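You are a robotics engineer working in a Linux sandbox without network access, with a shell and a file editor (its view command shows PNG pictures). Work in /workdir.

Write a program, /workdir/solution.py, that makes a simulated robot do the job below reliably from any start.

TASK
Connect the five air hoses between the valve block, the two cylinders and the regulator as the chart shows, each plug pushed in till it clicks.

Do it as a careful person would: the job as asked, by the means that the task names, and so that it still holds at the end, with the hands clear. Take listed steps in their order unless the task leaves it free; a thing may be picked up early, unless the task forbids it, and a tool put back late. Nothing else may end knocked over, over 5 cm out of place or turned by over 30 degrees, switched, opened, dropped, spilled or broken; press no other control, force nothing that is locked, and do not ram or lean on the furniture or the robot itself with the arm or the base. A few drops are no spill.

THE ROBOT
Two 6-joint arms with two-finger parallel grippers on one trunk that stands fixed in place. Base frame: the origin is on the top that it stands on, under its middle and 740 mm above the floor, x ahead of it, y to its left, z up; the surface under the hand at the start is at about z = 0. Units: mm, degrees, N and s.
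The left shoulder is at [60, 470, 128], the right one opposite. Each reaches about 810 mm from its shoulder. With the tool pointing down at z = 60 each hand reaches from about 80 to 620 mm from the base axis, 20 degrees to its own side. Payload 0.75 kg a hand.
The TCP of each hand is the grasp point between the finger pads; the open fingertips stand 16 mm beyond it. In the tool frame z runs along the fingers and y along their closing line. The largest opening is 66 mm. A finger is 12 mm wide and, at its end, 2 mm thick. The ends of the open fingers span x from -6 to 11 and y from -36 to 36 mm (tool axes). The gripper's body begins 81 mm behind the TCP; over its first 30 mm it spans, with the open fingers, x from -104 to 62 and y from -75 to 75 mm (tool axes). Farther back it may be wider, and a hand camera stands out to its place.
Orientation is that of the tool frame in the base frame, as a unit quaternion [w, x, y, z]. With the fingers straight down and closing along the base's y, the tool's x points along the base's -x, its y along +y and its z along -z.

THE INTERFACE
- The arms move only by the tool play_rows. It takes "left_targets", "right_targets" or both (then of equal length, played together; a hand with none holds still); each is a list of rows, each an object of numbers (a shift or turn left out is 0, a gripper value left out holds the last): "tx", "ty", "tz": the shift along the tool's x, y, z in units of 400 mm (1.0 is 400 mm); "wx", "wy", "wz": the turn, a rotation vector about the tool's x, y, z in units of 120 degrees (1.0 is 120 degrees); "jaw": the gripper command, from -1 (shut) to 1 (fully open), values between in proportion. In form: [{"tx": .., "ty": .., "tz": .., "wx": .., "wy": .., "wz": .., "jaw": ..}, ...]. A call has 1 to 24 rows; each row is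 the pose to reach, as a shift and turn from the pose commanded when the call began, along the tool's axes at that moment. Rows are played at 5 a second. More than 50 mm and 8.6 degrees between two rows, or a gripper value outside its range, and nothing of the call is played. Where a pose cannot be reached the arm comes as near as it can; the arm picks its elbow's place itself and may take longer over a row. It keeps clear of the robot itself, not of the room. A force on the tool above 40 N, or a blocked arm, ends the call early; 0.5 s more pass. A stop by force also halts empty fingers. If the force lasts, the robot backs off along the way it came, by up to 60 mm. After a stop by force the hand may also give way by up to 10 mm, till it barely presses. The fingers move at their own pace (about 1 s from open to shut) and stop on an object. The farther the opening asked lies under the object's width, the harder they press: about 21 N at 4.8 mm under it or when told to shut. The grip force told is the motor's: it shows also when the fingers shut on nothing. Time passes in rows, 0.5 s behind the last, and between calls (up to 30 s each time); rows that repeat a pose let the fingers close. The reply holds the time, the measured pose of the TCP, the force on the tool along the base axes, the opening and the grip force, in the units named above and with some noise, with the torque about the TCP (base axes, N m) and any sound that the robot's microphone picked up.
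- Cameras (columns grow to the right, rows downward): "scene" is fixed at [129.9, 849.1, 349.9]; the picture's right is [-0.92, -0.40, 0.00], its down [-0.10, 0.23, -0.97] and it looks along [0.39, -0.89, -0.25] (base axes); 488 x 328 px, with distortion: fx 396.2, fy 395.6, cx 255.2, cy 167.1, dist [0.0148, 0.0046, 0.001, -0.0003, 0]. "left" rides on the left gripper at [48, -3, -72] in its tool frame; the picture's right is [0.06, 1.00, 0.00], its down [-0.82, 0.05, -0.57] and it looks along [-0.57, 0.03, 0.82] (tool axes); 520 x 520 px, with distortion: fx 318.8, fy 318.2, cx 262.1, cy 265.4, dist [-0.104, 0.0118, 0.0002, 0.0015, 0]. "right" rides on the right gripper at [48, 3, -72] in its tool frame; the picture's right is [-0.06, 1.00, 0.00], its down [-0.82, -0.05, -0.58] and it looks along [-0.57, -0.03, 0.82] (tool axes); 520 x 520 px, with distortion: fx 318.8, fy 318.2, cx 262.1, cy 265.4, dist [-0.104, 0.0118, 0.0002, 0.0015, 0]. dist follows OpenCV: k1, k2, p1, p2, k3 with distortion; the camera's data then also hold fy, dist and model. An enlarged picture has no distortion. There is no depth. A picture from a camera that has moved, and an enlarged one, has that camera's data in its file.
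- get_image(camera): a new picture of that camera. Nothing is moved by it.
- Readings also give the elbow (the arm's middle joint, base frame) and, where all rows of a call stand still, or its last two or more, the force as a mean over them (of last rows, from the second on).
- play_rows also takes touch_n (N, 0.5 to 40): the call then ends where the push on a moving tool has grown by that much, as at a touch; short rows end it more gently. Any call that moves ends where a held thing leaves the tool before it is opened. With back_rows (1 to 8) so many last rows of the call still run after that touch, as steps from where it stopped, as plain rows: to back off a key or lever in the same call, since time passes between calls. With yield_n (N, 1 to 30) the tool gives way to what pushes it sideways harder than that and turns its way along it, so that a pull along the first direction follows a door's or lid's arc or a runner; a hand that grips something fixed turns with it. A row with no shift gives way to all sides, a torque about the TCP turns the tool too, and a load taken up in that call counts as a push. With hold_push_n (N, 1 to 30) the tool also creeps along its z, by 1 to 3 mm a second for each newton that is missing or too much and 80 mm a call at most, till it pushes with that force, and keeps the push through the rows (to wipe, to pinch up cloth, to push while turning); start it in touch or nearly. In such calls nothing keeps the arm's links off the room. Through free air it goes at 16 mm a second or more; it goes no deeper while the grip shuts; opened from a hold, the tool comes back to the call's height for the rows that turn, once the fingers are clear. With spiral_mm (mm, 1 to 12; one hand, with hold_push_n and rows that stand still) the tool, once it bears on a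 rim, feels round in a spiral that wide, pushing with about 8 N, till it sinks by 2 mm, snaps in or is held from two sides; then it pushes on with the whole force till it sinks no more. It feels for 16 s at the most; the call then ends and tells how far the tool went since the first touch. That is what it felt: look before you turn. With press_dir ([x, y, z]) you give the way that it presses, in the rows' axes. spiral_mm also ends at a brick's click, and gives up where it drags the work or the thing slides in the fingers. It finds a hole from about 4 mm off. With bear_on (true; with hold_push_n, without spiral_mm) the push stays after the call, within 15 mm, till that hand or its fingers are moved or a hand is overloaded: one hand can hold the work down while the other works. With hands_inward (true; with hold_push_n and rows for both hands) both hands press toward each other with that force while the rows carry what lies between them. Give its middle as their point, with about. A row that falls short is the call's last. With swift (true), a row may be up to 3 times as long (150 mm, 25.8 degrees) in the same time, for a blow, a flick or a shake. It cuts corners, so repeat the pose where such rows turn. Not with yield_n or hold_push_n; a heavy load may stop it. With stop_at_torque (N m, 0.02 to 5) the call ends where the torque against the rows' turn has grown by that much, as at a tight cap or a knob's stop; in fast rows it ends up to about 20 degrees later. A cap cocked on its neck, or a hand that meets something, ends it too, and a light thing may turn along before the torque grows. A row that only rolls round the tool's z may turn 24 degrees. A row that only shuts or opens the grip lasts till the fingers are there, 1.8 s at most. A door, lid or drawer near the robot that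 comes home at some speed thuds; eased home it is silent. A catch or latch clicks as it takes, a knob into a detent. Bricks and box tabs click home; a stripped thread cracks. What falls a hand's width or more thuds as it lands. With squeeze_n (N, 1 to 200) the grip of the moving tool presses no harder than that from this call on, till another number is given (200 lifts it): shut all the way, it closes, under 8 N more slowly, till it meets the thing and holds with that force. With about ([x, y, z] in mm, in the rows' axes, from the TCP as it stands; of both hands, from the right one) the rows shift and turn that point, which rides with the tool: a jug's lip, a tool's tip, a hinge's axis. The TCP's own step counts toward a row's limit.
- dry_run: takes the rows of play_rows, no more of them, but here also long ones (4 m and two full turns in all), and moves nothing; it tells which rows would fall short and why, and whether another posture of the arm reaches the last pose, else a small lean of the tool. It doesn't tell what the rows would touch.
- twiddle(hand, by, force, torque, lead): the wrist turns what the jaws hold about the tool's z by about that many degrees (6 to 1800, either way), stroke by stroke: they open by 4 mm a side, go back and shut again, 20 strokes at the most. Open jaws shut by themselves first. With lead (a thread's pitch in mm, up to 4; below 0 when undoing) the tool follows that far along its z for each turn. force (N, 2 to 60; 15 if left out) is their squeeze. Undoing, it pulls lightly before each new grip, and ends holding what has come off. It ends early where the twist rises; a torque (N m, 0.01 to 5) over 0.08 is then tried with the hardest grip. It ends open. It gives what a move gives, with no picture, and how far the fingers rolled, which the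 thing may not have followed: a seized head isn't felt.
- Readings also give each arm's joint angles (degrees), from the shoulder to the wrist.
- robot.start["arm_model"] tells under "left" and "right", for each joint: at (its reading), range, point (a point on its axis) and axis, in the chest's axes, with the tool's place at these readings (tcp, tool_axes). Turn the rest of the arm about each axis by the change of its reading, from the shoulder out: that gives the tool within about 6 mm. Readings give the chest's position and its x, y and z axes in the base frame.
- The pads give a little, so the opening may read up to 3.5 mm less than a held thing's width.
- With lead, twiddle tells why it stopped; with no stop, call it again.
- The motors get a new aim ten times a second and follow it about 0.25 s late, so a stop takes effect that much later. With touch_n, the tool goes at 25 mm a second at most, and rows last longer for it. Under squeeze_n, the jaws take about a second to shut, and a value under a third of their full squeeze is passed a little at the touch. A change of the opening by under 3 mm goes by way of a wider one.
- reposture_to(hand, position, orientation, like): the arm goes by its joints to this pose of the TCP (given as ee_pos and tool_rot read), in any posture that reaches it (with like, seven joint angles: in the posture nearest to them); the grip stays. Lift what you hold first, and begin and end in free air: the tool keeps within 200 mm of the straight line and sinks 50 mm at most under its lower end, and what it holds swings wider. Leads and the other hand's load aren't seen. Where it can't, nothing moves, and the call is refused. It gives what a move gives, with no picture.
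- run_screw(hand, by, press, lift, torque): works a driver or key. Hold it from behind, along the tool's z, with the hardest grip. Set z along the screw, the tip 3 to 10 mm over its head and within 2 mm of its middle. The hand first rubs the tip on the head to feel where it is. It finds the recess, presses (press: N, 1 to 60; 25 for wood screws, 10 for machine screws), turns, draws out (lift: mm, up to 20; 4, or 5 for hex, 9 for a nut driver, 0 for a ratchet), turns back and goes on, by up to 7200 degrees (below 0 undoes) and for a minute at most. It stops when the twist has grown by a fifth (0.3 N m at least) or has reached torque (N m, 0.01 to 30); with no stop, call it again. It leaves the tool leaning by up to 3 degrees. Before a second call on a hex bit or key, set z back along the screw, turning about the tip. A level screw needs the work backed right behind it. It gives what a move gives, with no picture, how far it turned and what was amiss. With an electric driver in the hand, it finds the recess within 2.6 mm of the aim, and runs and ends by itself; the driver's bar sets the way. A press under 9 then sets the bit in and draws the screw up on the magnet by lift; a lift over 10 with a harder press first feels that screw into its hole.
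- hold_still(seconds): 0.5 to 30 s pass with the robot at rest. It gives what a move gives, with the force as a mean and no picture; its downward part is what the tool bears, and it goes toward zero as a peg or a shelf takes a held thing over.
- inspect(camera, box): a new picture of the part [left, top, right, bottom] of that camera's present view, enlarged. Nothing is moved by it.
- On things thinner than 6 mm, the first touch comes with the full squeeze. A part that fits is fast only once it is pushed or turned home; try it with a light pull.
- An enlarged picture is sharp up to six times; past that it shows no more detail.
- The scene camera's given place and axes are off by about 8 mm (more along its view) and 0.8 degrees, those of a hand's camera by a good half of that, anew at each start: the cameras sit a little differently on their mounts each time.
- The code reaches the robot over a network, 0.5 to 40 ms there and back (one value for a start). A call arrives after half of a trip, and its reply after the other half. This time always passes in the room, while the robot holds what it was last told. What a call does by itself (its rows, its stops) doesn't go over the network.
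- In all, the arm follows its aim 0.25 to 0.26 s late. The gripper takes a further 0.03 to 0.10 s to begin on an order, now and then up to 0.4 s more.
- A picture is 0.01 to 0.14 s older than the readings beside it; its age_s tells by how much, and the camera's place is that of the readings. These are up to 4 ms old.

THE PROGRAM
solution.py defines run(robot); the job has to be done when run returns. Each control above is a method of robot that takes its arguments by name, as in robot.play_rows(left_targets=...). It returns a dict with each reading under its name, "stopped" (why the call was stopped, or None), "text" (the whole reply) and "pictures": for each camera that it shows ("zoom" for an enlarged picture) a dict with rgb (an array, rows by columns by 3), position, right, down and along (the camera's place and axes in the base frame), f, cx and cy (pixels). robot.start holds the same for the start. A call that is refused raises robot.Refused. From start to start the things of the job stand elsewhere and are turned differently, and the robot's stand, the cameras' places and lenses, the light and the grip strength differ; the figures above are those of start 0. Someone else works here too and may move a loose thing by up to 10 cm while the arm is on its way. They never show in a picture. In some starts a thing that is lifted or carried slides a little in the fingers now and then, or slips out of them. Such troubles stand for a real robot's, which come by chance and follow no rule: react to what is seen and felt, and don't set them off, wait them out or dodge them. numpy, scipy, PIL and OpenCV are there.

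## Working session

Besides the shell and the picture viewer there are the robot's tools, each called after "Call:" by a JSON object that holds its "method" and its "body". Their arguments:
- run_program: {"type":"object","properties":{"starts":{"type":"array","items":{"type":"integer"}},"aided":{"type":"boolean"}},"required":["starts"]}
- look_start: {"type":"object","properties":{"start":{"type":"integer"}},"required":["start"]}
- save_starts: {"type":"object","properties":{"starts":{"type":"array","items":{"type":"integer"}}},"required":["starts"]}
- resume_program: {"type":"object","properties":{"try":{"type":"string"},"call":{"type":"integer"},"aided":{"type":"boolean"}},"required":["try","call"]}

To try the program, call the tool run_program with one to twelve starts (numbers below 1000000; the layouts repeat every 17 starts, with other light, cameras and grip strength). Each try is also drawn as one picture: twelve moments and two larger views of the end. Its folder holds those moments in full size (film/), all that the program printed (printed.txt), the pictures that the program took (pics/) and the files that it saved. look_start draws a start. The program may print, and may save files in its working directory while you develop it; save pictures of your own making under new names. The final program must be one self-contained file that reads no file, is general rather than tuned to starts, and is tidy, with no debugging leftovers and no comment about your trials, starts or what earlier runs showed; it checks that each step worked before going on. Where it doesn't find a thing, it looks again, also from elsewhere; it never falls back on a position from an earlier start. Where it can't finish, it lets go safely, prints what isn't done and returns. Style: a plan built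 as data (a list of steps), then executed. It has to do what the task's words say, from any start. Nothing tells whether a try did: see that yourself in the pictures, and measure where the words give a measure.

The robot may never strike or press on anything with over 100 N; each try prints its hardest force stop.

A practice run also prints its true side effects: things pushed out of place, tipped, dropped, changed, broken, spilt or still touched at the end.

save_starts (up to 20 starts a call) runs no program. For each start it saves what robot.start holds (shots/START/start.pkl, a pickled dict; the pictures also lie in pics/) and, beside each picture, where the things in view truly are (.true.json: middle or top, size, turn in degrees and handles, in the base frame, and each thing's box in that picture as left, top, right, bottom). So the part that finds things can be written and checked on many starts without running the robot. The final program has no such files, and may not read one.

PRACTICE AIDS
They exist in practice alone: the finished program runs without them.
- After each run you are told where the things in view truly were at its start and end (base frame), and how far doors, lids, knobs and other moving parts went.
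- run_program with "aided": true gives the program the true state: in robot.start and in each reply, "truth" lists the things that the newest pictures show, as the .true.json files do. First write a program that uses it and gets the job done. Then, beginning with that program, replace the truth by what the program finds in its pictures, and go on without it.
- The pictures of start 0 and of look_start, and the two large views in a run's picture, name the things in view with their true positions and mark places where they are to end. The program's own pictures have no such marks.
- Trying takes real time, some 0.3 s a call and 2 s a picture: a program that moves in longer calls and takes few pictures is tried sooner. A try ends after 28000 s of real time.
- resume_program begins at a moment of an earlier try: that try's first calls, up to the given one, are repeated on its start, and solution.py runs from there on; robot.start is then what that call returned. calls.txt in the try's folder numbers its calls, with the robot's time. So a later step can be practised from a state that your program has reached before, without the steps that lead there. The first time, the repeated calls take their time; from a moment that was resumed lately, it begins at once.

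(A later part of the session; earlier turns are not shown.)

Call:
{"method": "run_program", "body": {"starts": [0,1,2,3,4,5,6,7,8,9,10,15]}}

```text
start 0: the program ran to its end; ended at 1194 s after 846 calls; force stops 0; side effects: none; picture: runs/018_start0/film.png
truly, at the start (base frame, mm): red air hose middle [353.0, 368.0, 4.0]; red hose plug middle [485.0, 343.0, 9.0], turned -119.0 degrees; red hose plug middle [445.0, 270.0, 9.0], turned -119.0 degrees; yellow air hose middle [284.0, 37.0, 4.0]; yellow hose plug middle [373.0, 138.0, 9.0], turned -59.0 degrees; yellow hose plug middle [415.0, 66.0, 9.0], turned -59.0 degrees; green air hose middle [228.0, -108.0, 5.0]; green hose plug middle [355.0, -44.0, 8.0], turned -78.0 degrees; green hose plug middle [351.0, -122.0, 9.0], turned -74.0 degrees; black air hose middle [359.0, -4.0, 9.0]; black hose plug middle [484.0, 50.0, 8.0], turned -90.0 degrees; black hose plug middle [484.0, -34.0, 9.0], turned -89.0 degrees; blue air hose middle [247.0, -199.0, 6.0]; blue hose plug middle [373.0, -187.0, 9.0], turned -106.0 degrees; blue hose plug middle [369.0, -264.0, 9.0], turned -101.0 degrees; hose chart middle [676.0, 109.0, 197.0], turned -94.0 degrees
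truly, at the end (base frame, mm): red air hose middle [387.0, 227.0, 26.0]; red hose plug middle [496.0, 315.0, 45.0], turned -90.0 degrees; red hose plug middle [495.0, 95.0, 44.0], turned -90.0 degrees; yellow air hose middle [371.0, 184.0, 26.0]; yellow hose plug middle [496.0, 225.0, 45.0], turned -89.0 degrees; yellow hose plug middle [496.0, 145.0, 46.0], turned -90.0 degrees; green air hose middle [419.0, -113.0, 44.0]; green hose plug middle [496.0, -269.0, 45.0], turned -92.0 degrees; green hose plug middle [496.0, 44.0, 46.0], turned -88.0 degrees; black air hose middle [377.0, -107.0, 23.0]; black hose plug middle [496.0, -6.0, 45.0], turned -88.0 degrees; black hose plug middle [495.0, -170.0, 45.0], turned -91.0 degrees; blue air hose middle [393.0, -201.0, 30.0]; blue hose plug middle [496.0, -55.0, 45.0], turned -89.0 degrees; blue hose plug middle [496.0, -354.0, 45.0], turned -92.0 degrees
All five hoses are connected. | setbacks 8 tugs 6 line-ups 10 pops 0
calls 846 pics 172 time 1194.0 cpu 266

start 1: the program ran to its end; ended at 812 s after 597 calls; force stops 0; side effects: none; picture: runs/018_start1/film.png
truly, at the start (base frame, mm): red air hose middle [342.0, 340.0, 4.0]; red hose plug middle [477.0, 341.0, 9.0], turned -108.0 degrees; red hose plug middle [451.0, 261.0, 9.0], turned -108.0 degrees; yellow air hose middle [268.0, 95.0, 4.0]; yellow hose plug middle [391.0, 148.0, 9.0], turned -85.0 degrees; yellow hose plug middle [398.0, 64.0, 9.0], turned -85.0 degrees; green air hose middle [229.0, -208.0, 4.0]; green hose plug middle [311.0, -102.0, 9.0], turned -56.0 degrees; green hose plug middle [358.0, -171.0, 9.0], turned -56.0 degrees; black air hose middle [325.0, -43.0, 4.0]; black hose plug middle [451.0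, -13.0, 9.0], turned -90.0 degrees; black hose plug middle [452.0, -97.0, 9.0], turned -90.0 degrees; blue air hose middle [314.0, -314.0, 4.0]; blue hose plug middle [446.0, -287.0, 9.0], turned -97.0 degrees; blue hose plug middle [436.0, -370.0, 9.0], turned -97.0 degrees; hose chart middle [710.0, 34.0, 197.0], turned -89.0 degrees
truly, at the end (base frame, mm): red air hose middle [379.0, 205.0, 26.0]; red hose plug middle [496.0, 315.0, 45.0], turned -90.0 degrees; red hose plug middle [496.0, 95.0, 45.0], turned -90.0 degrees; yellow air hose middle [371.0, 191.0, 24.0]; yellow hose plug middle [496.0, 225.0, 45.0], turned -91.0 degrees; yellow hose plug middle [496.0, 145.0, 45.0], turned -90.0 degrees; green air hose middle [399.0, -105.0, 52.0]; green hose plug middle [496.0, 44.0, 45.0], turned -88.0 degrees; green hose plug middle [496.0, -270.0, 45.0], turned -90.0 degrees; black air hose middle [375.0, -78.0, 23.0]; black hose plug middle [496.0, -5.0, 45.0], turned -90.0 degrees; black hose plug middle [496.0, -170.0, 45.0], turned -90.0 degrees; blue air hose middle [393.0, -206.0, 30.0]; blue hose plug middle [496.0, -56.0, 45.0], turned -88.0 degrees; blue hose plug middle [496.0, -355.0, 45.0], turned -90.0 degrees
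All five hoses are connected. | setbacks 0 tugs 3 line-ups 10 pops 0
calls 597 pics 123 time 812.0 cpu 180

start 2: the program ran to its end; ended at 874 s after 654 calls; force stops 0; side effects: none; picture: runs/018_start2/film.png
truly, at the start (base frame, mm): red air hose middle [332.0, 227.0, 4.0]; red hose plug middle [464.0, 250.0, 9.0], turned -98.0 degrees; red hose plug middle [452.0, 167.0, 9.0], turned -98.0 degrees; yellow air hose middle [253.0, -31.0, 4.0]; yellow hose plug middle [382.0, 8.0, 9.0], turned -91.0 degrees; yellow hose plug middle [380.0, -79.0, 9.0], turned -91.0 degrees; green air hose middle [316.0, -255.0, 4.0]; green hose plug middle [429.0, -182.0, 9.0], turned -76.0 degrees; green hose plug middle [450.0, -264.0, 9.0], turned -76.0 degrees; black air hose middle [342.0, -108.0, 5.0]; black hose plug middle [458.0, -48.0, 8.0], turned -81.0 degrees; black hose plug middle [478.0, -132.0, 8.0], turned -85.0 degrees; blue air hose middle [314.0, -429.0, 4.0]; blue hose plug middle [425.0, -353.0, 9.0], turned -74.0 degrees; blue hose plug middle [448.0, -434.0, 9.0], turned -74.0 degrees; hose chart middle [692.0, 43.0, 197.0], turned -97.0 degrees
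truly, at the end (base frame, mm): red air hose middle [380.0, 156.0, 23.0]; red hose plug middle [496.0, 265.0, 45.0], turned -90.0 degrees; red hose plug middle [496.0, 45.0, 45.0], turned -91.0 degrees; yellow air hose middle [371.0, 136.0, 25.0]; yellow hose plug middle [496.0, 175.0, 45.0], turned -90.0 degrees; yellow hose plug middle [496.0, 95.0, 45.0], turned -90.0 degrees; green air hose middle [400.0, -162.0, 27.0]; green hose plug middle [496.0, -5.0, 45.0], turned -89.0 degrees; green hose plug middle [496.0, -320.0, 45.0], turned -91.0 degrees; black air hose middle [374.0, -137.0, 22.0]; black hose plug middle [496.0, -55.0, 45.0], turned -90.0 degrees; blue air hose middle [393.0, -256.0, 31.0]; blue hose plug middle [496.0, -105.0, 45.0], turned -90.0 degrees; blue hose plug middle [496.0, -405.0, 45.0], turned -91.0 degrees
All five hoses are connected. | setbacks 1 tugs 3 line-ups 11 pops 0
calls 654 pics 132 time 873.8 cpu 202

start 3: the program ran to its end; ended at 1025 s after 755 calls; force stops 0; side effects: none; picture: runs/018_start3/film.png
truly, at the start (base frame, mm): red air hose middle [197.0, 53.0, 4.0]; red hose plug middle [293.0, 148.0, 9.0], turned -64.0 degrees; red hose plug middle [330.0, 72.0, 9.0], turned -64.0 degrees; yellow air hose middle [313.0, 129.0, 10.0]; yellow hose plug middle [447.0, 113.0, 9.0], turned -121.0 degrees; yellow hose plug middle [404.0, 41.0, 9.0], turned -121.0 degrees; green air hose middle [183.0, -123.0, 5.0]; green hose plug middle [313.0, -91.0, 9.0], turned -94.0 degrees; green hose plug middle [307.0, -175.0, 9.0], turned -95.0 degrees; black air hose middle [330.0, -179.0, 4.0]; black hose plug middle [434.0, -94.0, 9.0], turned -69.0 degrees; black hose plug middle [464.0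, -173.0, 9.0], turned -69.0 degrees; blue air hose middle [273.0, -384.0, 4.0]; blue hose plug middle [400.0, -339.0, 9.0], turned -88.0 degrees; blue hose plug middle [402.0, -423.0, 9.0], turned -88.0 degrees; hose chart middle [709.0, 39.0, 197.0], turned -90.0 degrees
truly, at the end (base frame, mm): red air hose middle [378.0, 154.0, 31.0]; red hose plug middle [496.0, 265.0, 45.0], turned -89.0 degrees; red hose plug middle [495.0, 45.0, 45.0], turned -90.0 degrees; yellow air hose middle [375.0, 120.0, 25.0]; yellow hose plug middle [496.0, 175.0, 45.0], turned -90.0 degrees; yellow hose plug middle [496.0, 95.0, 45.0], turned -90.0 degrees; green air hose middle [399.0, -155.0, 51.0]; green hose plug middle [496.0, -6.0, 45.0], turned -88.0 degrees; green hose plug middle [496.0, -320.0, 45.0], turned -90.0 degrees; black air hose middle [374.0, -138.0, 23.0]; black hose plug middle [496.0, -55.0, 45.0], turned -90.0 degrees; black hose plug middle [496.0, -220.0, 45.0], turned -90.0 degrees; blue air hose middle [392.0, -257.0, 30.0]; blue hose plug middle [496.0, -106.0, 45.0], turned -87.0 degrees; blue hose plug middle [496.0, -405.0, 45.0], turned -91.0 degrees
All five hoses are connected. | setbacks 1 tugs 5 line-ups 13 pops 0
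calls 755 pics 151 time 1024.8 cpu 223

start 4: the program ran to its end; ended at 833 s after 601 calls; force stops 0; side effects: none; picture: runs/018_start4/film.png
truly, at the start (base frame, mm): red air hose middle [305.0, 184.0, 5.0]; red hose plug middle [376.0, 291.0, 9.0], turned -57.0 degrees; red hose plug middle [431.0, 239.0, 9.0], turned -48.0 degrees; yellow air hose middle [315.0, 144.0, 7.0]; yellow hose plug middle [452.0, 156.0, 8.0], turned -101.0 degrees; yellow hose plug middle [427.0, 85.0, 8.0], turned -97.0 degrees; green air hose middle [222.0, -119.0, 4.0]; green hose plug middle [326.0, -35.0, 9.0], turned -69.0 degrees; green hose plug middle [356.0, -114.0, 9.0], turned -69.0 degrees; black air hose middle [349.0, 26.0, 7.0]; black hose plug middle [480.0, 28.0, 9.0], turned -105.0 degrees; black hose plug middle [458.0, -53.0, 9.0], turned -105.0 degrees; blue air hose middle [356.0, -322.0, 4.0]; blue hose plug middle [442.0, -220.0, 9.0], turned -58.0 degrees; blue hose plug middle [486.0, -291.0, 9.0], turned -58.0 degrees; hose chart middle [696.0, 40.0, 197.0], turned -85.0 degrees
truly, at the end (base frame, mm): red air hose middle [380.0, 206.0, 23.0]; red hose plug middle [496.0, 315.0, 45.0], turned -90.0 degrees; red hose plug middle [496.0, 95.0, 45.0], turned -90.0 degrees; yellow air hose middle [371.0, 187.0, 25.0]; yellow hose plug middle [496.0, 225.0, 45.0], turned -90.0 degrees; yellow hose plug middle [496.0, 145.0, 45.0], turned -90.0 degrees; green air hose middle [396.0, -112.0, 30.0]; green hose plug middle [496.0, 45.0, 45.0], turned -89.0 degrees; green hose plug middle [496.0, -269.0, 45.0], turned -92.0 degrees; black air hose middle [385.0, -116.0, 24.0]; black hose plug middle [496.0, -6.0, 45.0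], turned -88.0 degrees; black hose plug middle [496.0, -170.0, 44.0], turned -91.0 degrees; blue air hose middle [394.0, -205.0, 27.0]; blue hose plug middle [496.0, -55.0, 45.0], turned -89.0 degrees; blue hose plug middle [496.0, -355.0, 45.0], turned -91.0 degrees
All five hoses are connected. | setbacks 0 tugs 3 line-ups 10 pops 0
calls 601 pics 126 time 833.2 cpu 195

start 5: the program ran to its end; ended at 818 s after 595 calls; force stops 0; side effects: none; picture: runs/018_start5/film.png
truly, at the start (base frame, mm): red air hose middle [306.0, 317.0, 4.0]; red hose plug middle [440.0, 324.0, 9.0], turned -105.0 degrees; red hose plug middle [418.0, 243.0, 9.0], turned -105.0 degrees; yellow air hose middle [311.0, 195.0, 4.0]; yellow hose plug middle [440.0, 159.0, 9.0], turned -124.0 degrees; yellow hose plug middle [393.0, 89.0, 9.0], turned -124.0 degrees; green air hose middle [234.0, -108.0, 4.0]; green hose plug middle [368.0, -119.0, 9.0], turned -113.0 degrees; green hose plug middle [335.0, -196.0, 9.0], turned -113.0 degrees; black air hose middle [355.0, -156.0, 8.0]; black hose plug middle [446.0, -60.0, 9.0], turned -60.0 degrees; black hose plug middle [487.0, -134.0, 9.0], turned -60.0 degrees; blue air hose middle [316.0, -308.0, 4.0]; blue hose plug middle [445.0, -272.0, 9.0], turned -93.0 degrees; blue hose plug middle [441.0, -356.0, 9.0], turned -93.0 degrees; hose chart middle [698.0, 64.0, 197.0], turned -89.0 degrees
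truly, at the end (base frame, mm): red air hose middle [379.0, 205.0, 26.0]; red hose plug middle [496.0, 315.0, 45.0], turned -90.0 degrees; red hose plug middle [496.0, 95.0, 45.0], turned -90.0 degrees; yellow air hose middle [372.0, 192.0, 24.0]; yellow hose plug middle [496.0, 225.0, 45.0], turned -90.0 degrees; yellow hose plug middle [496.0, 145.0, 45.0], turned -90.0 degrees; green air hose middle [403.0, -101.0, 35.0]; green hose plug middle [496.0, 45.0, 45.0], turned -89.0 degrees; green hose plug middle [494.0, -269.0, 45.0], turned -92.0 degrees; black air hose middle [381.0, -58.0, 23.0]; black hose plug middle [496.0, -5.0, 44.0], turned -90.0 degrees; black hose plug middle [496.0, -169.0, 45.0], turned -92.0 degrees; blue air hose middle [393.0, -205.0, 28.0]; blue hose plug middle [496.0, -55.0, 45.0], turned -89.0 degrees; blue hose plug middle [496.0, -354.0, 45.0], turned -92.0 degrees
All five hoses are connected. | setbacks 1 tugs 3 line-ups 10 pops 0
calls 595 pics 121 time 817.9 cpu 180

start 6: the program ran to its end; ended at 834 s after 637 calls; force stops 0; side effects: none; picture: runs/018_start6/film.png
truly, at the start (base frame, mm): red air hose middle [320.0, 238.0, 4.0]; red hose plug middle [421.0, 326.0, 9.0], turned -68.0 degrees; red hose plug middle [453.0, 248.0, 9.0], turned -68.0 degrees; yellow air hose middle [248.0, 89.0, 4.0]; yellow hose plug middle [371.0, 142.0, 9.0], turned -85.0 degrees; yellow hose plug middle [379.0, 58.0, 9.0], turned -85.0 degrees; green air hose middle [282.0, -159.0, 6.0]; green hose plug middle [402.0, -99.0, 9.0], turned -80.0 degrees; green hose plug middle [415.0, -182.0, 8.0], turned -82.0 degrees; black air hose middle [361.0, -91.0, 4.0]; black hose plug middle [480.0,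 -28.0, 9.0], turned -80.0 degrees; black hose plug middle [494.0, -111.0, 9.0], turned -80.0 degrees; blue air hose middle [298.0, -391.0, 4.0]; blue hose plug middle [400.0, -304.0, 9.0], turned -68.0 degrees; blue hose plug middle [432.0, -382.0, 9.0], turned -68.0 degrees; hose chart middle [708.0, 47.0, 197.0], turned -88.0 degrees
truly, at the end (base frame, mm): red air hose middle [380.0, 206.0, 24.0]; red hose plug middle [496.0, 315.0, 45.0], turned -89.0 degrees; red hose plug middle [496.0, 95.0, 45.0], turned -90.0 degrees; yellow air hose middle [371.0, 187.0, 25.0]; yellow hose plug middle [496.0, 225.0, 45.0], turned -90.0 degrees; yellow hose plug middle [496.0, 145.0, 45.0], turned -90.0 degrees; green air hose middle [397.0, -109.0, 31.0]; green hose plug middle [496.0, 45.0, 45.0], turned -89.0 degrees; green hose plug middle [496.0, -269.0, 45.0], turned -92.0 degrees; black air hose middle [374.0, -88.0, 23.0]; black hose plug middle [495.0, -5.0, 45.0], turned -90.0 degrees; black hose plug middle [496.0, -170.0, 45.0], turned -90.0 degrees; blue air hose middle [393.0, -206.0, 33.0]; blue hose plug middle [496.0, -55.0, 45.0], turned -90.0 degrees; blue hose plug middle [496.0, -355.0, 45.0], turned -90.0 degrees
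All five hoses are connected. | setbacks 1 tugs 3 line-ups 10 pops 0
calls 637 pics 126 time 833.7 cpu 181

start 7: the program ran to its end; ended at 879 s after 665 calls; force stops 0; side effects: none; picture: runs/018_start7/film.png
truly, at the start (base frame, mm): red air hose middle [304.0, 160.0, 4.0]; red hose plug middle [428.0, 209.0, 9.0], turned -88.0 degrees; red hose plug middle [433.0, 126.0, 9.0], turned -87.0 degrees; yellow air hose middle [333.0, 214.0, 5.0]; yellow hose plug middle [464.0, 252.0, 8.0], turned -92.0 degrees; yellow hose plug middle [457.0, 168.0, 9.0], turned -92.0 degrees; green air hose middle [237.0, -158.0, 6.0]; green hose plug middle [363.0, -97.0, 9.0], turned -80.0 degrees; green hose plug middle [365.0, -200.0, 9.0], turned -89.0 degrees; black air hose middle [343.0, -85.0, 4.0]; black hose plug middle [460.0, -14.0, 9.0], turned -76.0 degrees; black hose plug middle [473.0, -97.0, 9.0], turned -75.0 degrees; blue air hose middle [278.0, -344.0, 4.0]; blue hose plug middle [383.0, -261.0, 9.0], turned -70.0 degrees; blue hose plug middle [412.0, -339.0, 9.0], turned -70.0 degrees; hose chart middle [698.0, 13.0, 197.0], turned -87.0 degrees
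truly, at the end (base frame, mm): red air hose middle [379.0, 206.0, 27.0]; red hose plug middle [496.0, 315.0, 45.0], turned -90.0 degrees; red hose plug middle [496.0, 95.0, 45.0], turned -90.0 degrees; yellow air hose middle [371.0, 181.0, 24.0]; yellow hose plug middle [496.0, 225.0, 45.0], turned -91.0 degrees; yellow hose plug middle [496.0, 145.0, 45.0], turned -90.0 degrees; green air hose middle [398.0, -105.0, 51.0]; green hose plug middle [495.0, 45.0, 45.0], turned -89.0 degrees; green hose plug middle [496.0, -269.0, 45.0], turned -92.0 degrees; black air hose middle [374.0, -87.0, 23.0]; black hose plug middle [496.0, -5.0, 45.0], turned -90.0 degrees; black hose plug middle [496.0, -170.0, 45.0], turned -90.0 degrees; blue air hose middle [393.0, -206.0, 29.0]; blue hose plug middle [496.0, -56.0, 45.0], turned -88.0 degrees; blue hose plug middle [496.0, -355.0, 45.0], turned -91.0 degrees
All five hoses are connected. | setbacks 0 tugs 4 line-ups 10 pops 0
calls 665 pics 130 time 879.2 cpu 196

start 8: the program ran to its end; ended at 836 s after 611 calls; force stops 0; side effects: none; picture: runs/018_start8/film.png
truly, at the start (base frame, mm): red air hose middle [303.0, 237.0, 4.0]; red hose plug middle [428.0, 286.0, 9.0], turned -87.0 degrees; red hose plug middle [433.0, 202.0, 9.0], turned -87.0 degrees; yellow air hose middle [287.0, 108.0, 4.0]; yellow hose plug middle [416.0, 154.0, 9.0], turned -87.0 degrees; yellow hose plug middle [412.0, 84.0, 9.0], turned -79.0 degrees; green air hose middle [235.0, -215.0, 9.0]; green hose plug middle [307.0, -101.0, 9.0], turned -53.0 degrees; green hose plug middle [370.0, -182.0, 9.0], turned -60.0 degrees; black air hose middle [291.0, 7.0, 5.0]; black hose plug middle [416.0,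 -5.0, 8.0], turned -113.0 degrees; black hose plug middle [410.0, -45.0, 8.0], turned -98.0 degrees; blue air hose middle [229.0, -248.0, 4.0]; blue hose plug middle [353.0, -299.0, 9.0], turned -129.0 degrees; blue hose plug middle [313.0, -344.0, 9.0], turned -119.0 degrees; hose chart middle [715.0, -53.0, 197.0], turned -89.0 degrees
truly, at the end (base frame, mm): red air hose middle [379.0, 205.0, 26.0]; red hose plug middle [496.0, 315.0, 45.0], turned -89.0 degrees; red hose plug middle [496.0, 95.0, 45.0], turned -91.0 degrees; yellow air hose middle [372.0, 191.0, 24.0]; yellow hose plug middle [496.0, 225.0, 45.0], turned -90.0 degrees; yellow hose plug middle [496.0, 145.0, 45.0], turned -90.0 degrees; green air hose middle [400.0, -108.0, 58.0]; green hose plug middle [496.0, 44.0, 45.0], turned -87.0 degrees; green hose plug middle [496.0, -270.0, 45.0], turned -91.0 degrees; black air hose middle [374.0, -88.0, 23.0]; black hose plug middle [496.0, -5.0, 45.0], turned -89.0 degrees; black hose plug middle [496.0, -170.0, 45.0], turned -90.0 degrees; blue air hose middle [393.0, -205.0, 30.0]; blue hose plug middle [496.0, -55.0, 45.0], turned -89.0 degrees; blue hose plug middle [496.0, -355.0, 45.0], turned -91.0 degrees
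All five hoses are connected. | setbacks 0 tugs 2 line-ups 11 pops 0
calls 611 pics 121 time 836.2 cpu 178

start 9: the program ran to its end; ended at 764 s after 559 calls; force stops 0; side effects: none; picture: runs/018_start9/film.png
truly, at the start (base frame, mm): red air hose middle [293.0, 203.0, 6.0]; red hose plug middle [390.0, 301.0, 9.0], turned -61.0 degrees; red hose plug middle [423.0, 222.0, 9.0], turned -62.0 degrees; yellow air hose middle [317.0, 110.0, 6.0]; yellow hose plug middle [439.0, 142.0, 8.0], turned -98.0 degrees; yellow hose plug middle [448.0, 60.0, 9.0], turned -95.0 degrees; green air hose middle [329.0, -174.0, 4.0]; green hose plug middle [450.0, -121.0, 9.0], turned -88.0 degrees; green hose plug middle [461.0, -205.0, 9.0], turned -84.0 degrees; black air hose middle [367.0, 20.0, 6.0]; black hose plug middle [477.0, 99.0, 9.0], turned -74.0 degrees; black hose plug middle [502.0, 16.0, 9.0], turned -73.0 degrees; blue air hose middle [240.0, -190.0, 6.0]; blue hose plug middle [360.0, -213.0, 14.0], turned -119.0 degrees; blue hose plug middle [362.0, -239.0, 9.0], turned -98.0 degrees; hose chart middle [703.0, 70.0, 197.0], turned -90.0 degrees
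truly, at the end (base frame, mm): red air hose middle [380.0, 205.0, 23.0]; red hose plug middle [496.0, 315.0, 45.0], turned -89.0 degrees; red hose plug middle [496.0, 95.0, 45.0], turned -90.0 degrees; yellow air hose middle [371.0, 188.0, 24.0]; yellow hose plug middle [496.0, 225.0, 45.0], turned -90.0 degrees; yellow hose plug middle [496.0, 145.0, 44.0], turned -89.0 degrees; green air hose middle [397.0, -113.0, 27.0]; green hose plug middle [496.0, 44.0, 45.0], turned -88.0 degrees; green hose plug middle [496.0, -270.0, 45.0], turned -91.0 degrees; black air hose middle [374.0, -88.0, 24.0]; black hose plug middle [496.0, -5.0, 45.0], turned -90.0 degrees; black hose plug middle [496.0, -170.0, 45.0], turned -91.0 degrees; blue air hose middle [394.0, -205.0, 28.0]; blue hose plug middle [496.0, -55.0, 45.0], turned -90.0 degrees; blue hose plug middle [496.0, -355.0, 45.0], turned -90.0 degrees
All five hoses are connected. | setbacks 0 tugs 1 line-ups 10 pops 0
calls 559 pics 112 time 763.6 cpu 192

start 10: the program ran to its end; ended at 1269 s after 913 calls; force stops 1, the hardest at 40 N; side effects: none; picture: runs/018_start10/film.png
truly, at the start (base frame, mm): red air hose middle [289.0, 151.0, 4.0]; red hose plug middle [419.0, 188.0, 9.0], turned -92.0 degrees; red hose plug middle [415.0, 105.0, 9.0], turned -92.0 degrees; yellow air hose middle [222.0, -8.0, 6.0]; yellow hose plug middle [337.0, 61.0, 9.0], turned -76.0 degrees; yellow hose plug middle [354.0, -15.0, 9.0], turned -76.0 degrees; green air hose middle [196.0, -222.0, 4.0]; green hose plug middle [330.0, -224.0, 9.0], turned -109.0 degrees; green hose plug middle [302.0, -303.0, 9.0], turned -109.0 degrees; black air hose middle [204.0, -68.0, 5.0]; black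 hose plug middle [335.0, -76.0, 9.0], turned -111.0 degrees; black hose plug middle [313.0, -145.0, 9.0], turned -108.0 degrees; blue air hose middle [292.0, -355.0, 4.0]; blue hose plug middle [426.0, -327.0, 9.0], turned -101.0 degrees; blue hose plug middle [411.0, -409.0, 9.0], turned -101.0 degrees; hose chart middle [654.0, 11.0, 197.0], turned -93.0 degrees
truly, at the end (base frame, mm): red air hose middle [333.0, 119.0, 36.0]; red hose plug middle [446.0, 215.0, 45.0], turned -89.0 degrees; red hose plug middle [445.0, -5.0, 44.0], turned -90.0 degrees; yellow air hose middle [352.0, 22.0, 29.0]; yellow hose plug middle [446.0, 125.0, 45.0], turned -89.0 degrees; yellow hose plug middle [446.0, 44.0, 45.0], turned -87.0 degrees; green air hose middle [368.0, -185.0, 42.0]; green hose plug middle [446.0, -54.0, 45.0], turned -92.0 degrees; green hose plug middle [446.0, -369.0, 45.0], turned -92.0 degrees; black air hose middle [335.0, -160.0, 38.0]; black hose plug middle [446.0, -105.0, 45.0], turned -91.0 degrees; black hose plug middle [445.0, -271.0, 45.0], turned -88.0 degrees; blue air hose middle [344.0, -307.0, 24.0]; blue hose plug middle [446.0, -155.0, 45.0], turned -89.0 degrees; blue hose plug middle [446.0, -454.0, 45.0], turned -92.0 degrees
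All five hoses are connected. | setbacks 2 tugs 8 line-ups 13 pops 1
calls 913 pics 189 time 1269.3 cpu 261

start 15: the program ran to its end; ended at 823 s after 616 calls; force stops 0; side effects: none; picture: runs/018_start15/film.png
truly, at the start (base frame, mm): red air hose middle [326.0, 220.0, 4.0]; red hose plug middle [433.0, 295.0, 9.0], turned -77.0 degrees; red hose plug middle [463.0, 216.0, 9.0], turned -73.0 degrees; yellow air hose middle [333.0, 206.0, 9.0]; yellow hose plug middle [435.0, 135.0, 9.0], turned -144.0 degrees; yellow hose plug middle [399.0, 86.0, 9.0], turned -138.0 degrees; green air hose middle [272.0, -54.0, 4.0]; green hose plug middle [403.0, -24.0, 9.0], turned -95.0 degrees; green hose plug middle [395.0, -107.0, 9.0], turned -95.0 degrees; black air hose middle [368.0, -70.0, 11.0]; black hose plug middle [501.0, -91.0, 9.0], turned -119.0 degrees; black hose plug middle [460.0, -164.0, 8.0], turned -119.0 degrees; blue air hose middle [242.0, -307.0, 4.0]; blue hose plug middle [368.0, -261.0, 9.0], turned -88.0 degrees; blue hose plug middle [371.0, -345.0, 9.0], turned -88.0 degrees; hose chart middle [692.0, 5.0, 197.0], turned -91.0 degrees
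truly, at the end (base frame, mm): red air hose middle [380.0, 205.0, 25.0]; red hose plug middle [496.0, 315.0, 45.0], turned -90.0 degrees; red hose plug middle [496.0, 95.0, 45.0], turned -90.0 degrees; yellow air hose middle [371.0, 184.0, 23.0]; green air hose middle [396.0, -112.0, 35.0]; green hose plug middle [496.0, 44.0, 45.0], turned -88.0 degrees; green hose plug middle [496.0, -270.0, 45.0], turned -91.0 degrees; black air hose middle [375.0, -93.0, 24.0]; black hose plug middle [496.0, -5.0, 45.0], turned -89.0 degrees; black hose plug middle [496.0, -170.0, 45.0], turned -90.0 degrees; blue air hose middle [392.0, -205.0, 34.0]; blue hose plug middle [496.0, -56.0, 45.0], turned -88.0 degrees; blue hose plug middle [496.0, -354.0, 45.0], turned -91.0 degrees
All five hoses are connected. | setbacks 0 tugs 3 line-ups 10 pops 0
calls 616 pics 122 time 823.3 cpu 191
```

```bash
cd /workdir; dev/tr.sh 018_start{0,1,2,3,4,5,6,7,8,9,10,15} | grep -v "^calib\|^plan" | cut -c1-230
```

```text
== 018_start0
cross bla>gre@300 bla>yel@279 yel>bla@382 gre>blu@189 blu>gre@250
[66] red 488,341,7 -29,1 >F1 L s c0.0 p25 OK [100]travell -4,1,-3/0.5
[109] red 472,248,8 0,0 >2 L  OK [142]travell 2,0,-6/0.8
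[151] yel 373,136,7 30,-0 >F2 L hose36 c0.0 p35 [152]travell 1,-1,6/1.0 w5.4 [168] laid down 300,101
[177] yel 349,132,8 31,0 >F2 L s c1.9 p30 OK [215]travell 0,-1,-6/0.9
[222] yel 427,66,9 -34,1 >1 L s c1.9 p31 OK [261]travell -2,1,5/0.3
P1r 4r OUTr [408] gre 376,-118,8 64,1 >P2 R ferrule22 c0.1 p25 w7.5 [423]NOTE right hand out of reach, approached as far as the arm can: row 1 (row 1: the arm can't take that pose from this posture; short by 0.0 mm and 4.0 degre [
[440] gre 382,-208,9 47,0 >P2 R hose36 c4.8 p20 !something keeps the fingers from the green plug
[469] gre 385,-204,9 47,-1 >P2 R ferrule22 c2.7 p20 w7.5 [485] laid down 370,-285
[496] gre 407,-261,9 29,0 >P2 R ferrule22 c4.8 p20 w7.5 [516] laid down 303,-271
[525] gre 386,-224,9 39,1 >P2 R ferrule22 c6.7 p20 w7.9 [545]THUD [545] laid down 265,-238
[554] gre 270,-213,9 75,1 >P2 R s c6.0 p31 !something keeps the fingers from the green plug
[583] gre 238,-207,9 61,0 >P2 R hose36 c0.0 p21 [584]NOTE the right upper arm leant on something, up to 7 N w4.9 [599] laid down 338,-287
[610] gre 370,-274,10 21,-4 >P2 R hose36 c0.4 p21 w5.0 [626]NONE STOP stopped in row 3 (right hand): the arm was blocked (upper arm on something outside); the c [626]NOTE the right upper arm leant on something, up to 34 N [626]NOT
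A view is left out: stopped in row 2 (right hand): the arm was blocked (upper arm on something outside); the commanded pose is now the measured one [638]NONE STOP stopped in row 2 (right hand): the arm was blocked (upper arm on so
A view is left out: stopped in row 2 (right hand): the arm was blocked (upper arm on something outside); the commanded pose is now the measured one [639]NONE STOP stopped in row 3 (right hand): the arm was blocked (upper arm on so
A view is left out: stopped in row 3 (right hand): the arm was blocked (upper arm on something outside); the commanded pose is now the measured one [640]NONE STOP stopped in row 3 (right hand): the arm was blocked (upper arm on so
A view is left out: stopped in row 3 (right hand): the arm was blocked (upper arm on something outside); the commanded pose is now the measured one [641]NONE STOP stopped in row 3 (right hand): the arm was blocked (upper arm on so
A view is left out: stopped in row 3 (right hand): the arm was blocked (upper arm on something outside); the commanded pose is now the measured one [642]NOTE the right upper arm leant on something, up to 35 N [642]NOTE hardest pre
[653] blu 301,-210,9 75,0 >IN R s c0.0 p31 [654]NOTE hardest press of base, trunk or arm so far: 50 N [654]NOTE stops so far: 11 [656]NOTE hardest press of base, trunk or arm so far: 50 N [656]NOTE stops so far: 11 [657]NOTE harde
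 [704] seated black depth 11.6 share 0.80 [705]NOTE hardest press of base, trunk or arm so far: 50 N [705]NOTE stops so far: 11
[725] gre 163,-234,9 139,-0 >P2 R  [726]NOTE hardest press of base, trunk or arm so far: 50 N [726]NOTE stops so far: 11 [728]NOTE hardest press of base, trunk or arm so far: 50 N [728]NOTE stops so far: 11 [729]NOTE hardest press
[774] gre 299,-143,9 110,-1 >3 R  [775]NOTE hardest press of base, trunk or arm so far: 50 N [775]NOTE stops so far: 11 [777]NOTE hardest press of base, trunk or arm so far: 50 N [777]NOTE stops so far: 11 [778]NOTE hardest press 
 [841] seated black depth 11.6 share 0.80 [842]NOTE hardest press of base, trunk or arm so far: 50 N [842]NOTE stops so far: 11 [844]NOTE hardest press of base, trunk or arm so far: 50 N [844]NOTE stops so far: 11 [846]NOTE hardes
All five hoses are connected.
== 018_start1
cross
P1r 4r [153] gre 355,-173,8 34,0 >P2 R s c0.0 p26 OK
[198] gre 302,-96,7 62,-0 >3 R hose36 c0.0 p20 w4.7 [214]THUD [214] laid down 268,-169
3r F1l 2l F2l 1l [437] blu 433,-372,8 -6,1 >OUT R s c0.0 p31 OK
[482] blu 463,-276,8 4,0 >IN R hose36 c0.0 p31 w5.3 [500] laid down 386,-295
[509] blu 450,-265,8 20,0 >IN R hose36 c0.0 p26 w5.4 [525] laid down 352,-277
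[534] blu 402,-228,8 42,-0 >IN R s c2.3 p20 [551]held20.1/s0.80 OK [590]travelr 1,0,-6/0.6
All five hoses are connected.
== 018_start2
cross bla>yel@282
P1r 4r P2r [204] gre 429,-173,8 28,-0 >3 R s c0.0 p25 RIM3.3 OK [259]travell -1,3,-5/0.8 [262]travell 3,-3,-5/0.4
[269] red 453,259,7 -8,-0 >F1 L s c0.0 p26 OK [303]travell -3,3,4/0.5
[312] red 449,169,8 -13,-1 >2 L s c0.0 p25 [313]travell 4,-5,2/0.6 OK [347]travell -1,2,-10/1.3 [350]travell -1,2,8/0.8
[361] yel 375,15,8 -0,-0 >F2 L  OK [398]travell -1,-3,-6/0.6 [403]travell 0,2,5/0.6
[410] yel 373,-61,8 -59,0 >1 L hose36 c0.0 p25 w4.9 [426] laid down 338,11
[435] yel 362,-16,8 -55,-0 >1 L s c0.0 p25 OK [468]travell -1,0,-6/1.3
[478] blu 450,-427,8 18,-0 >OUT R s c0.2 p26 OK
[520] blu 460,-317,8 8,0 >IN R hose36 c0.0 p26 w5.2 [538] laid down 358,-323
[547] blu 423,-274,8 36,-1 >IN R s c2.7 p20 !something keeps the fingers from the blue plug
[572] blu 429,-271,8 35,-0 >IN R hose36 c0.0 p20 w5.2 [589] laid down 335,-292
[598] blu 361,-258,8 53,0 >IN R s c0.0 p26 OK [645]travelr 1,2,-6/0.8
All five hoses are connected.
== 018_start3
cross gre>bla@263 yel>red@246
P2r [128] gre 310,-74,8 61,0 followed >3 R s c0.0 p25 !something holds the hand back from port 3 [159] laid down 436,-8
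[168] gre 429,-45,9 55,-3 >3 R s c0.0 p25 31:13.6 OK [207]travelr 1,1,-8/0.8
[216] bla 476,-174,8 26,-1 >P1 R s c1.1 p25 [217]travelr 1,0,12/1.3 OK [259]travelr -3,-1,-5/1.0
[268] bla 443,-97,8 23,-1 >4 R s c1.1 p30 RIM1.4 OK
[333] yel 455,110,8 -32,0 >F2 L  OK [369]travell 1,-1,-6/0.9
[376] yel 413,32,8 -34,0 >1 L  OK [413]travell 2,1,6/0.8
[420] red 317,126,8 19,0 >F1 L hose36 c0.0 p30 w5.2 [437] laid down 222,140
[448] red 265,170,8 34,0 >F1 L  OK [484]travell -1,-5,-9/0.9 [487]travell -3,1,4/0.1 [490]travell 6,3,-1/0.5 [493]travell -4,-0,4/0.5
[500] red 328,44,8 -64,0 >2 L s c0.5 p25 RIM1.0 OK [560]travelr -3,4,-4/1.0 [563]travelr 5,-1,3/0.6
[570] blu 406,-426,8 1,0 >OUT R hose36 c0.0 p20 w4.4 [587] laid down 325,-427
[598] blu 367,-432,8 -8,0 >OUT R s c0.0 p26 OK [632]travelr -4,-3,-2/0.5
[641] blu 451,-306,8 17,-0 >IN R ferrule22 c0.6 p25 w7.7 [657] laid down 398,-344
[666] blu 452,-321,8 19,-0 >IN R hose36 c0.0 p20 w4.8 [682] laid down 354,-333
[691] blu 392,-291,8 46,1 >IN R s c0.0 p31 [692]travelr 1,5,-0/0.6 OK [742]travell 4,-3,-0/1.0 [746]travelr 1,-2,-9/1.2
All five hoses are connected.
== 018_start4
cross yel>red@254 red>yel@363
P1r 4r P2r [199] gre 339,-41,7 69,1 >3 R hose36 c0.0 p25 w5.4 [215] laid down 309,-115
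[224] gre 328,-83,8 66,-0 >3 R hose36 c0.0 p25 w5.3 [241] laid down 289,-175
3r F1l 2l F2l 1l [467] blu 490,-293,7 32,0 >OUT R hose72 c0.0 p31 w4.5 [483] laid down 368,-356
OUTr [538] blu 446,-222,7 23,4 >IN R s c0.8 p25 OK [593]travelr -1,0,-6/0.7 [600]travelr -1,1,5/1.4
All five hoses are connected.
== 018_start5
cross bla>gre@337
P1r 4r P2r [187] gre 388,-102,8 45,-1 >3 R hose36 c0.3 p25 w5.2 [203]THUD [204] laid down 321,-110
[213] gre 334,-74,8 68,0 >3 R s c0.0 p25 31:14.9 OK
F1l 2l [342] yel 444,158,7 -34,1 >F2 L s c0.0 p25 [343]travell 2,-2,4/0.9 OK
1l [434] blu 441,-357,8 -3,0 >OUT R s c0.0 p26 OK
[484] blu 461,-262,8 11,-0 >IN R hose36 c0.1 p26 w5.5 [500] laid down 365,-294
[509] blu 433,-244,8 32,0 >IN R s c3.1 p26 [522]NONE STOP stopped in row 10 (right hand): the arm was blocked; the commanded pose is now the measure [522]NOTE stops so far: 1 !stopped in row 10 (right hand): the arm was blocked; t
[537] blu 421,-130,35 49,3 >IN R s c0.2 p25 [538]NOTE stops so far: 1 [540]NOTE stops so far: 1 [541]NOTE stops so far: 1 [542]NOTE stops so far: 1 [543]NOTE stops so far: 1 [544]NOTE stops so far: 1 [545]NOTE stops so far: 1 [546
 [592] seated green depth 11.1 share 0.82 [593]NOTE stops so far: 1 [595]NOTE stops so far: 1
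All five hoses are connected.
== 018_start6
cross gre>bla@279
P2r [113] gre 408,-95,8 38,-3 >3 R s c0.0 p25 31:13.5 OK [151]travelr 1,0,-5/0.6 [154]travelr -1,0,7/0.6
P1r 4r F1l [295] red 468,244,8 1,0 >2 L  OK [329]travell 1,-1,-5/0.6
[338] yel 370,145,8 6,1 >F2 L hose60 c0.0 p30 [339]travell 1,-1,6/0.7 w5.0 [355] laid down 279,108
F2l 1l [453] blu 436,-378,8 23,-0 >OUT R s c0.0 p26 OK
[494] blu 451,-257,8 16,0 >IN R hose36 c0.0 p25 w4.8 [513] laid down 376,-284
[522] blu 439,-237,8 32,-1 >IN R s c2.7 p26 !something keeps the fingers from the blue plug
[547] blu 445,-237,8 31,-1 >IN R hose36 c0.0 p25 w4.9 [563] laid down 350,-255
[572] blu 382,-221,8 47,0 >IN R s c0.0 p25 OK [613]travell -3,-0,-5/1.1 [629]travelr 0,-1,-9/0.9 [636]travelr -1,-0,5/1.4
All five hoses are connected.
== 018_start7
cross gre>bla@260 yel>red@245
P2r [109] gre 363,-85,8 50,-3 >3 R ferrule22 c0.3 p25 w8.1 [125] laid down 305,-101
[134] gre 309,-68,9 73,-2 >3 R s c0.0 p25 OK [172]travelr 0,0,-6/1.0 [175]travelr 2,1,7/1.0
P1r [226] bla 452,-13,7 23,0 >4 R s c1.5 p30 [227]travelr -3,-4,-4/0.8 OK [271]travell 2,-5,-2/0.9
[278] yel 459,257,8 -1,1 >F2 L s c0.0 p31 OK [314]travell 1,1,7/0.9 [315]travell -2,-0,-5/0.7
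[321] yel 471,164,8 5,0 >1 L  OK [357]travell -3,1,-5/0.8
[366] red 424,215,8 3,0 >F1 L s c0.8 p30 OK [413]travell 2,-1,5/0.6
[420] red 492,116,9 -29,0 >2 L hose72 c1.7 p25 w5.1 [443] laid down 367,123 [446]travell -3,2,-5/0.8
2l [499] blu 416,-335,8 21,-0 >OUT R hose36 c0.0 p20 w4.5 [515] laid down 342,-365 [518]travelr -2,3,-4/1.4
[527] blu 379,-363,8 5,0 >OUT R s c0.0 p26 OK [571]travelr 5,-1,2/0.8
[578] blu 418,-221,8 35,-1 >IN R hose36 c0.0 p25 w4.7 [594] laid down 357,-273
[603] blu 407,-223,8 44,0 >IN R s c3.2 p25 OK
 [651] seated green depth 11.8 share 0.91 [655]travelr -3,-3,-4/0.9 [658]travelr 3,2,-6/0.4
All five hoses are connected.
== 018_start8
cross gre>blu@285
P1r 4r P2r [215] gre 311,-97,9 49,-1 >3 R hose36 c0.4 p25 w4.8 [231]THUD [231] laid down 241,-172
3r [287] red 429,287,8 3,-0 >F1 L  OK [321]travell 0,-5,2/0.4
[327] red 443,197,8 -20,0 >2 L s c0.0 p25 [328]travell 3,-4,4/0.8 OK [365]travell -3,-1,-10/1.5
[374] yel 417,156,8 3,1 >F2 L  [375]travell 1,0,6/0.8 OK
1l OUTr [509] blu 451,-256,8 15,-0 >IN R hose36 c0.0 p25 w4.7 [525] laid down 385,-297
[534] blu 436,-266,8 25,-0 >IN R s c0.5 p25 RIM0.5 OK [603]travelr 1,1,-7/0.6 [610]travelr 1,-2,4/1.2
All five hoses are connected.
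== 018_start9
cross bla>yel@360 blu>gre@251 yel>red@243 red>yel@297
[66] bla 500,15,8 17,-0 >P1 R s c0.7 p40 OK
[113] bla 428,86,9 48,-7 >4 L s c0.7 p25 [114]travell 2,-1,7/0.5 OK [155]travell -0,-0,-10/0.5
[164] red 388,301,8 29,0 >F1 L  OK [199]travell -3,2,5/0.5
[208] red 479,212,9 1,-1 >2 L  OK [247]travell 0,-4,-9/0.8 [250]travell 1,1,7/0.7
F2l 1l [345] blu 360,-239,8 -7,1 >OUT R s c2.6 p30 OK
P2r [429] gre 452,-120,8 20,0 >3 R hose36 c0.0 p25 w5.4 [445] laid down 377,-114
3r [500] blu 435,-135,10 42,-9 >IN R s c0.3 p21 [517]held21.8/s0.98 OK [551]travelr 1,-0,-9/1.2 [552]travelr -2,0,6/0.8 [558]travelr -1,-1,6/1.7
All five hoses are connected.
== 018_start10
cross bla>yel@257 yel>bla@140
[70] bla 314,-148,8 -18,-1 >P1 R  [71]travelr 2,-2,8/0.4 OK
[115] bla 385,-56,8 33,-3 >4 R s c0.4 p25 OK [154]travelr 3,2,-4/0.7
[163] gre 303,-305,7 -19,0 >P2 R hose36 c0.0 p30 w5.1 [179] laid down 227,-276 [180]travelr -5,-3,1/0.4
[189] gre 273,-303,8 -24,-0 >P2 R s c3.3 p30 OK [224]travelr 1,2,4/0.3
[231] gre 344,-213,9 36,-1 >3 R s c0.0 p20 [251]held20.3/s0.91 OK
F1l [319] red 421,100,7 -10,1 >2 L  [320]travell 2,-2,6/0.8 OK [359]travell 1,-1,-11/1.0 [362]travell -1,-0,11/0.8
[369] yel 308,39,8 59,-1 >F2 R hose36 c0.0 p25 [371]travelr 1,-5,-6/0.7 w4.6 [388] laid down 258,-23
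[397] yel 287,28,9 60,1 >F2 L s c0.0 p26 [398]travelr 1,2,-5/1.1 OK [444]travell 1,2,-8/1.0 [449]travell -0,1,5/1.4 [453]travelr -2,-0,-6/1.2
[460] yel 409,-172,10 -38,-9 >1 R s c0.0 p25 [461]travelr 0,-1,7/0.8 OK
[507] blu 425,-413,8 -10,0 >OUT R hose36 c0.0 p31 w5.0 [523] laid down 348,-390
[532] blu 390,-396,8 -9,0 >OUT R hose36 c0.0 p40 w4.5 [548] laid down 295,-415
[559] blu 335,-425,9 -18,-0 >OUT R s c0.0 p31 OK
[605] blu 380,-329,8 26,1 >IN R s c2.1 p20 [622]held21.1/s0.80 [624]NONE STOP stopped in row 2 (right hand): the force on the tool passed its limit at 40 N (the reading [624]NOTE stops so far: 1, the hardest at 40 N !stopped in ro
 [650] seated green depth 13.1 share 0.00 [651]NOTE stops so far: 1, the hardest at 40 N
 [652] seated green depth -1.7 share 0.11 [653]NOTE stops so far: 1, the hardest at 40 N
 [654] seated green depth -2.0 share 0.00
The green plug is not home in port P2. [655]NOTE stops so far: 1, the hardest at 40 N [657]NOTE stops so far: 1, the hardest at 40 N [659]NOTE stops so far: 1, the hardest at 40 N [660]NOTE stops so far: 1, the hardest at 40 N [66
[665] blu 371,-204,35 51,5 >IN R hose48 c0.1 p31 [666]NOTE stops so far: 1, the hardest at 40 N [666]travelr 3,0,5/0.6 [667]NOTE stops so far: 1, the hardest at 40 N [669]NOTE stops so far: 1, the hardest at 40 N [670]NOTE stops s
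[694] blu 306,-232,9 62,1 >IN R s c5.0 p26 [695]NOTE stops so far: 1, the hardest at 40 N [695]travelr 0,5,3/0.4 [696]NOTE stops so far: 1, the hardest at 40 N [698]NOTE stops so far: 1, the hardest at 40 N [699]NOTE stops so far:
 [752] seated red depth 11.9 share 0.91 [753]NOTE stops so far: 1, the hardest at 40 N [754]NOTE stops so far: 1, the hardest at 40 N [756]NOTE stops so far: 1, the hardest at 40 N [756]travelr 0,-2,-8/1.0 [757]NOTE stops so far: 
[774] gre 392,-302,8 -48,0 >P2 R ferrule22 c0.0 p30 [775]NOTE stops so far: 1, the hardest at 40 N [777]NOTE stops so far: 1, the hardest at 40 N [778]NOTE stops so far: 1, the hardest at 40 N [779]NOTE stops so far: 1, the hardes
[799] gre 326,-305,10 -65,-4 >P2 R s c0.0 p25 [800]NOTE stops so far: 1, the hardest at 40 N [802]NOTE stops so far: 1, the hardest at 40 N [803]NOTE stops so far: 1, the hardest at 40 N [804]NOTE stops so far: 1, the hardest at 4
[841] gre 383,-329,7 -55,0 >P2 R  [842]NOTE stops so far: 1, the hardest at 40 N [844]NOTE stops so far: 1, the hardest at 40 N [845]NOTE stops so far: 1, the hardest at 40 N [846]NOTE stops so far: 1, the hardest at 40 N [847]NOT
All five hoses are connected.
== 018_start15
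cross bla>gre@317 yel>red@392
P1r [113] bla 501,-83,8 -6,-1 >4 R  OK [148]travelr 0,1,-7/0.7 [151]travelr 1,-0,11/1.0
[158] gre 397,-105,7 -5,0 >P2 R  OK [194]travelr -3,-1,-4/1.0
[203] gre 486,-48,8 35,1 >3 R hose36 c0.0 p30 w4.7 [219] laid down 390,-68 [222]travelr 3,2,-6/0.9
[229] gre 416,-46,9 42,-3 >3 R s c0.0 p25 [230]travelr 1,-1,7/0.7 OK
F2l [319] yel 401,81,7 -36,0 >1 L s c0.0 p25 [320]travell 2,-4,3/0.6 OK [358]travell -3,1,-7/1.2
[367] red 432,298,8 14,-0 >F1 L  OK [402]travell -2,1,6/0.4
[409] red 469,216,8 -6,0 >2 L hose48 c1.5 p30 w4.9 [426] laid down 390,188
2l [482] blu 374,-343,8 3,0 >OUT R s c0.0 p31 OK
[528] blu 407,-219,8 38,-0 >IN R hose36 c0.0 p20 w4.7 [544] laid down 338,-259
[553] blu 368,-219,8 54,-0 >IN R s c0.0 p25 OK [609]travelr -1,2,-9/0.6 [616]travelr 1,-1,5/1.2
All five hoses are connected.
```

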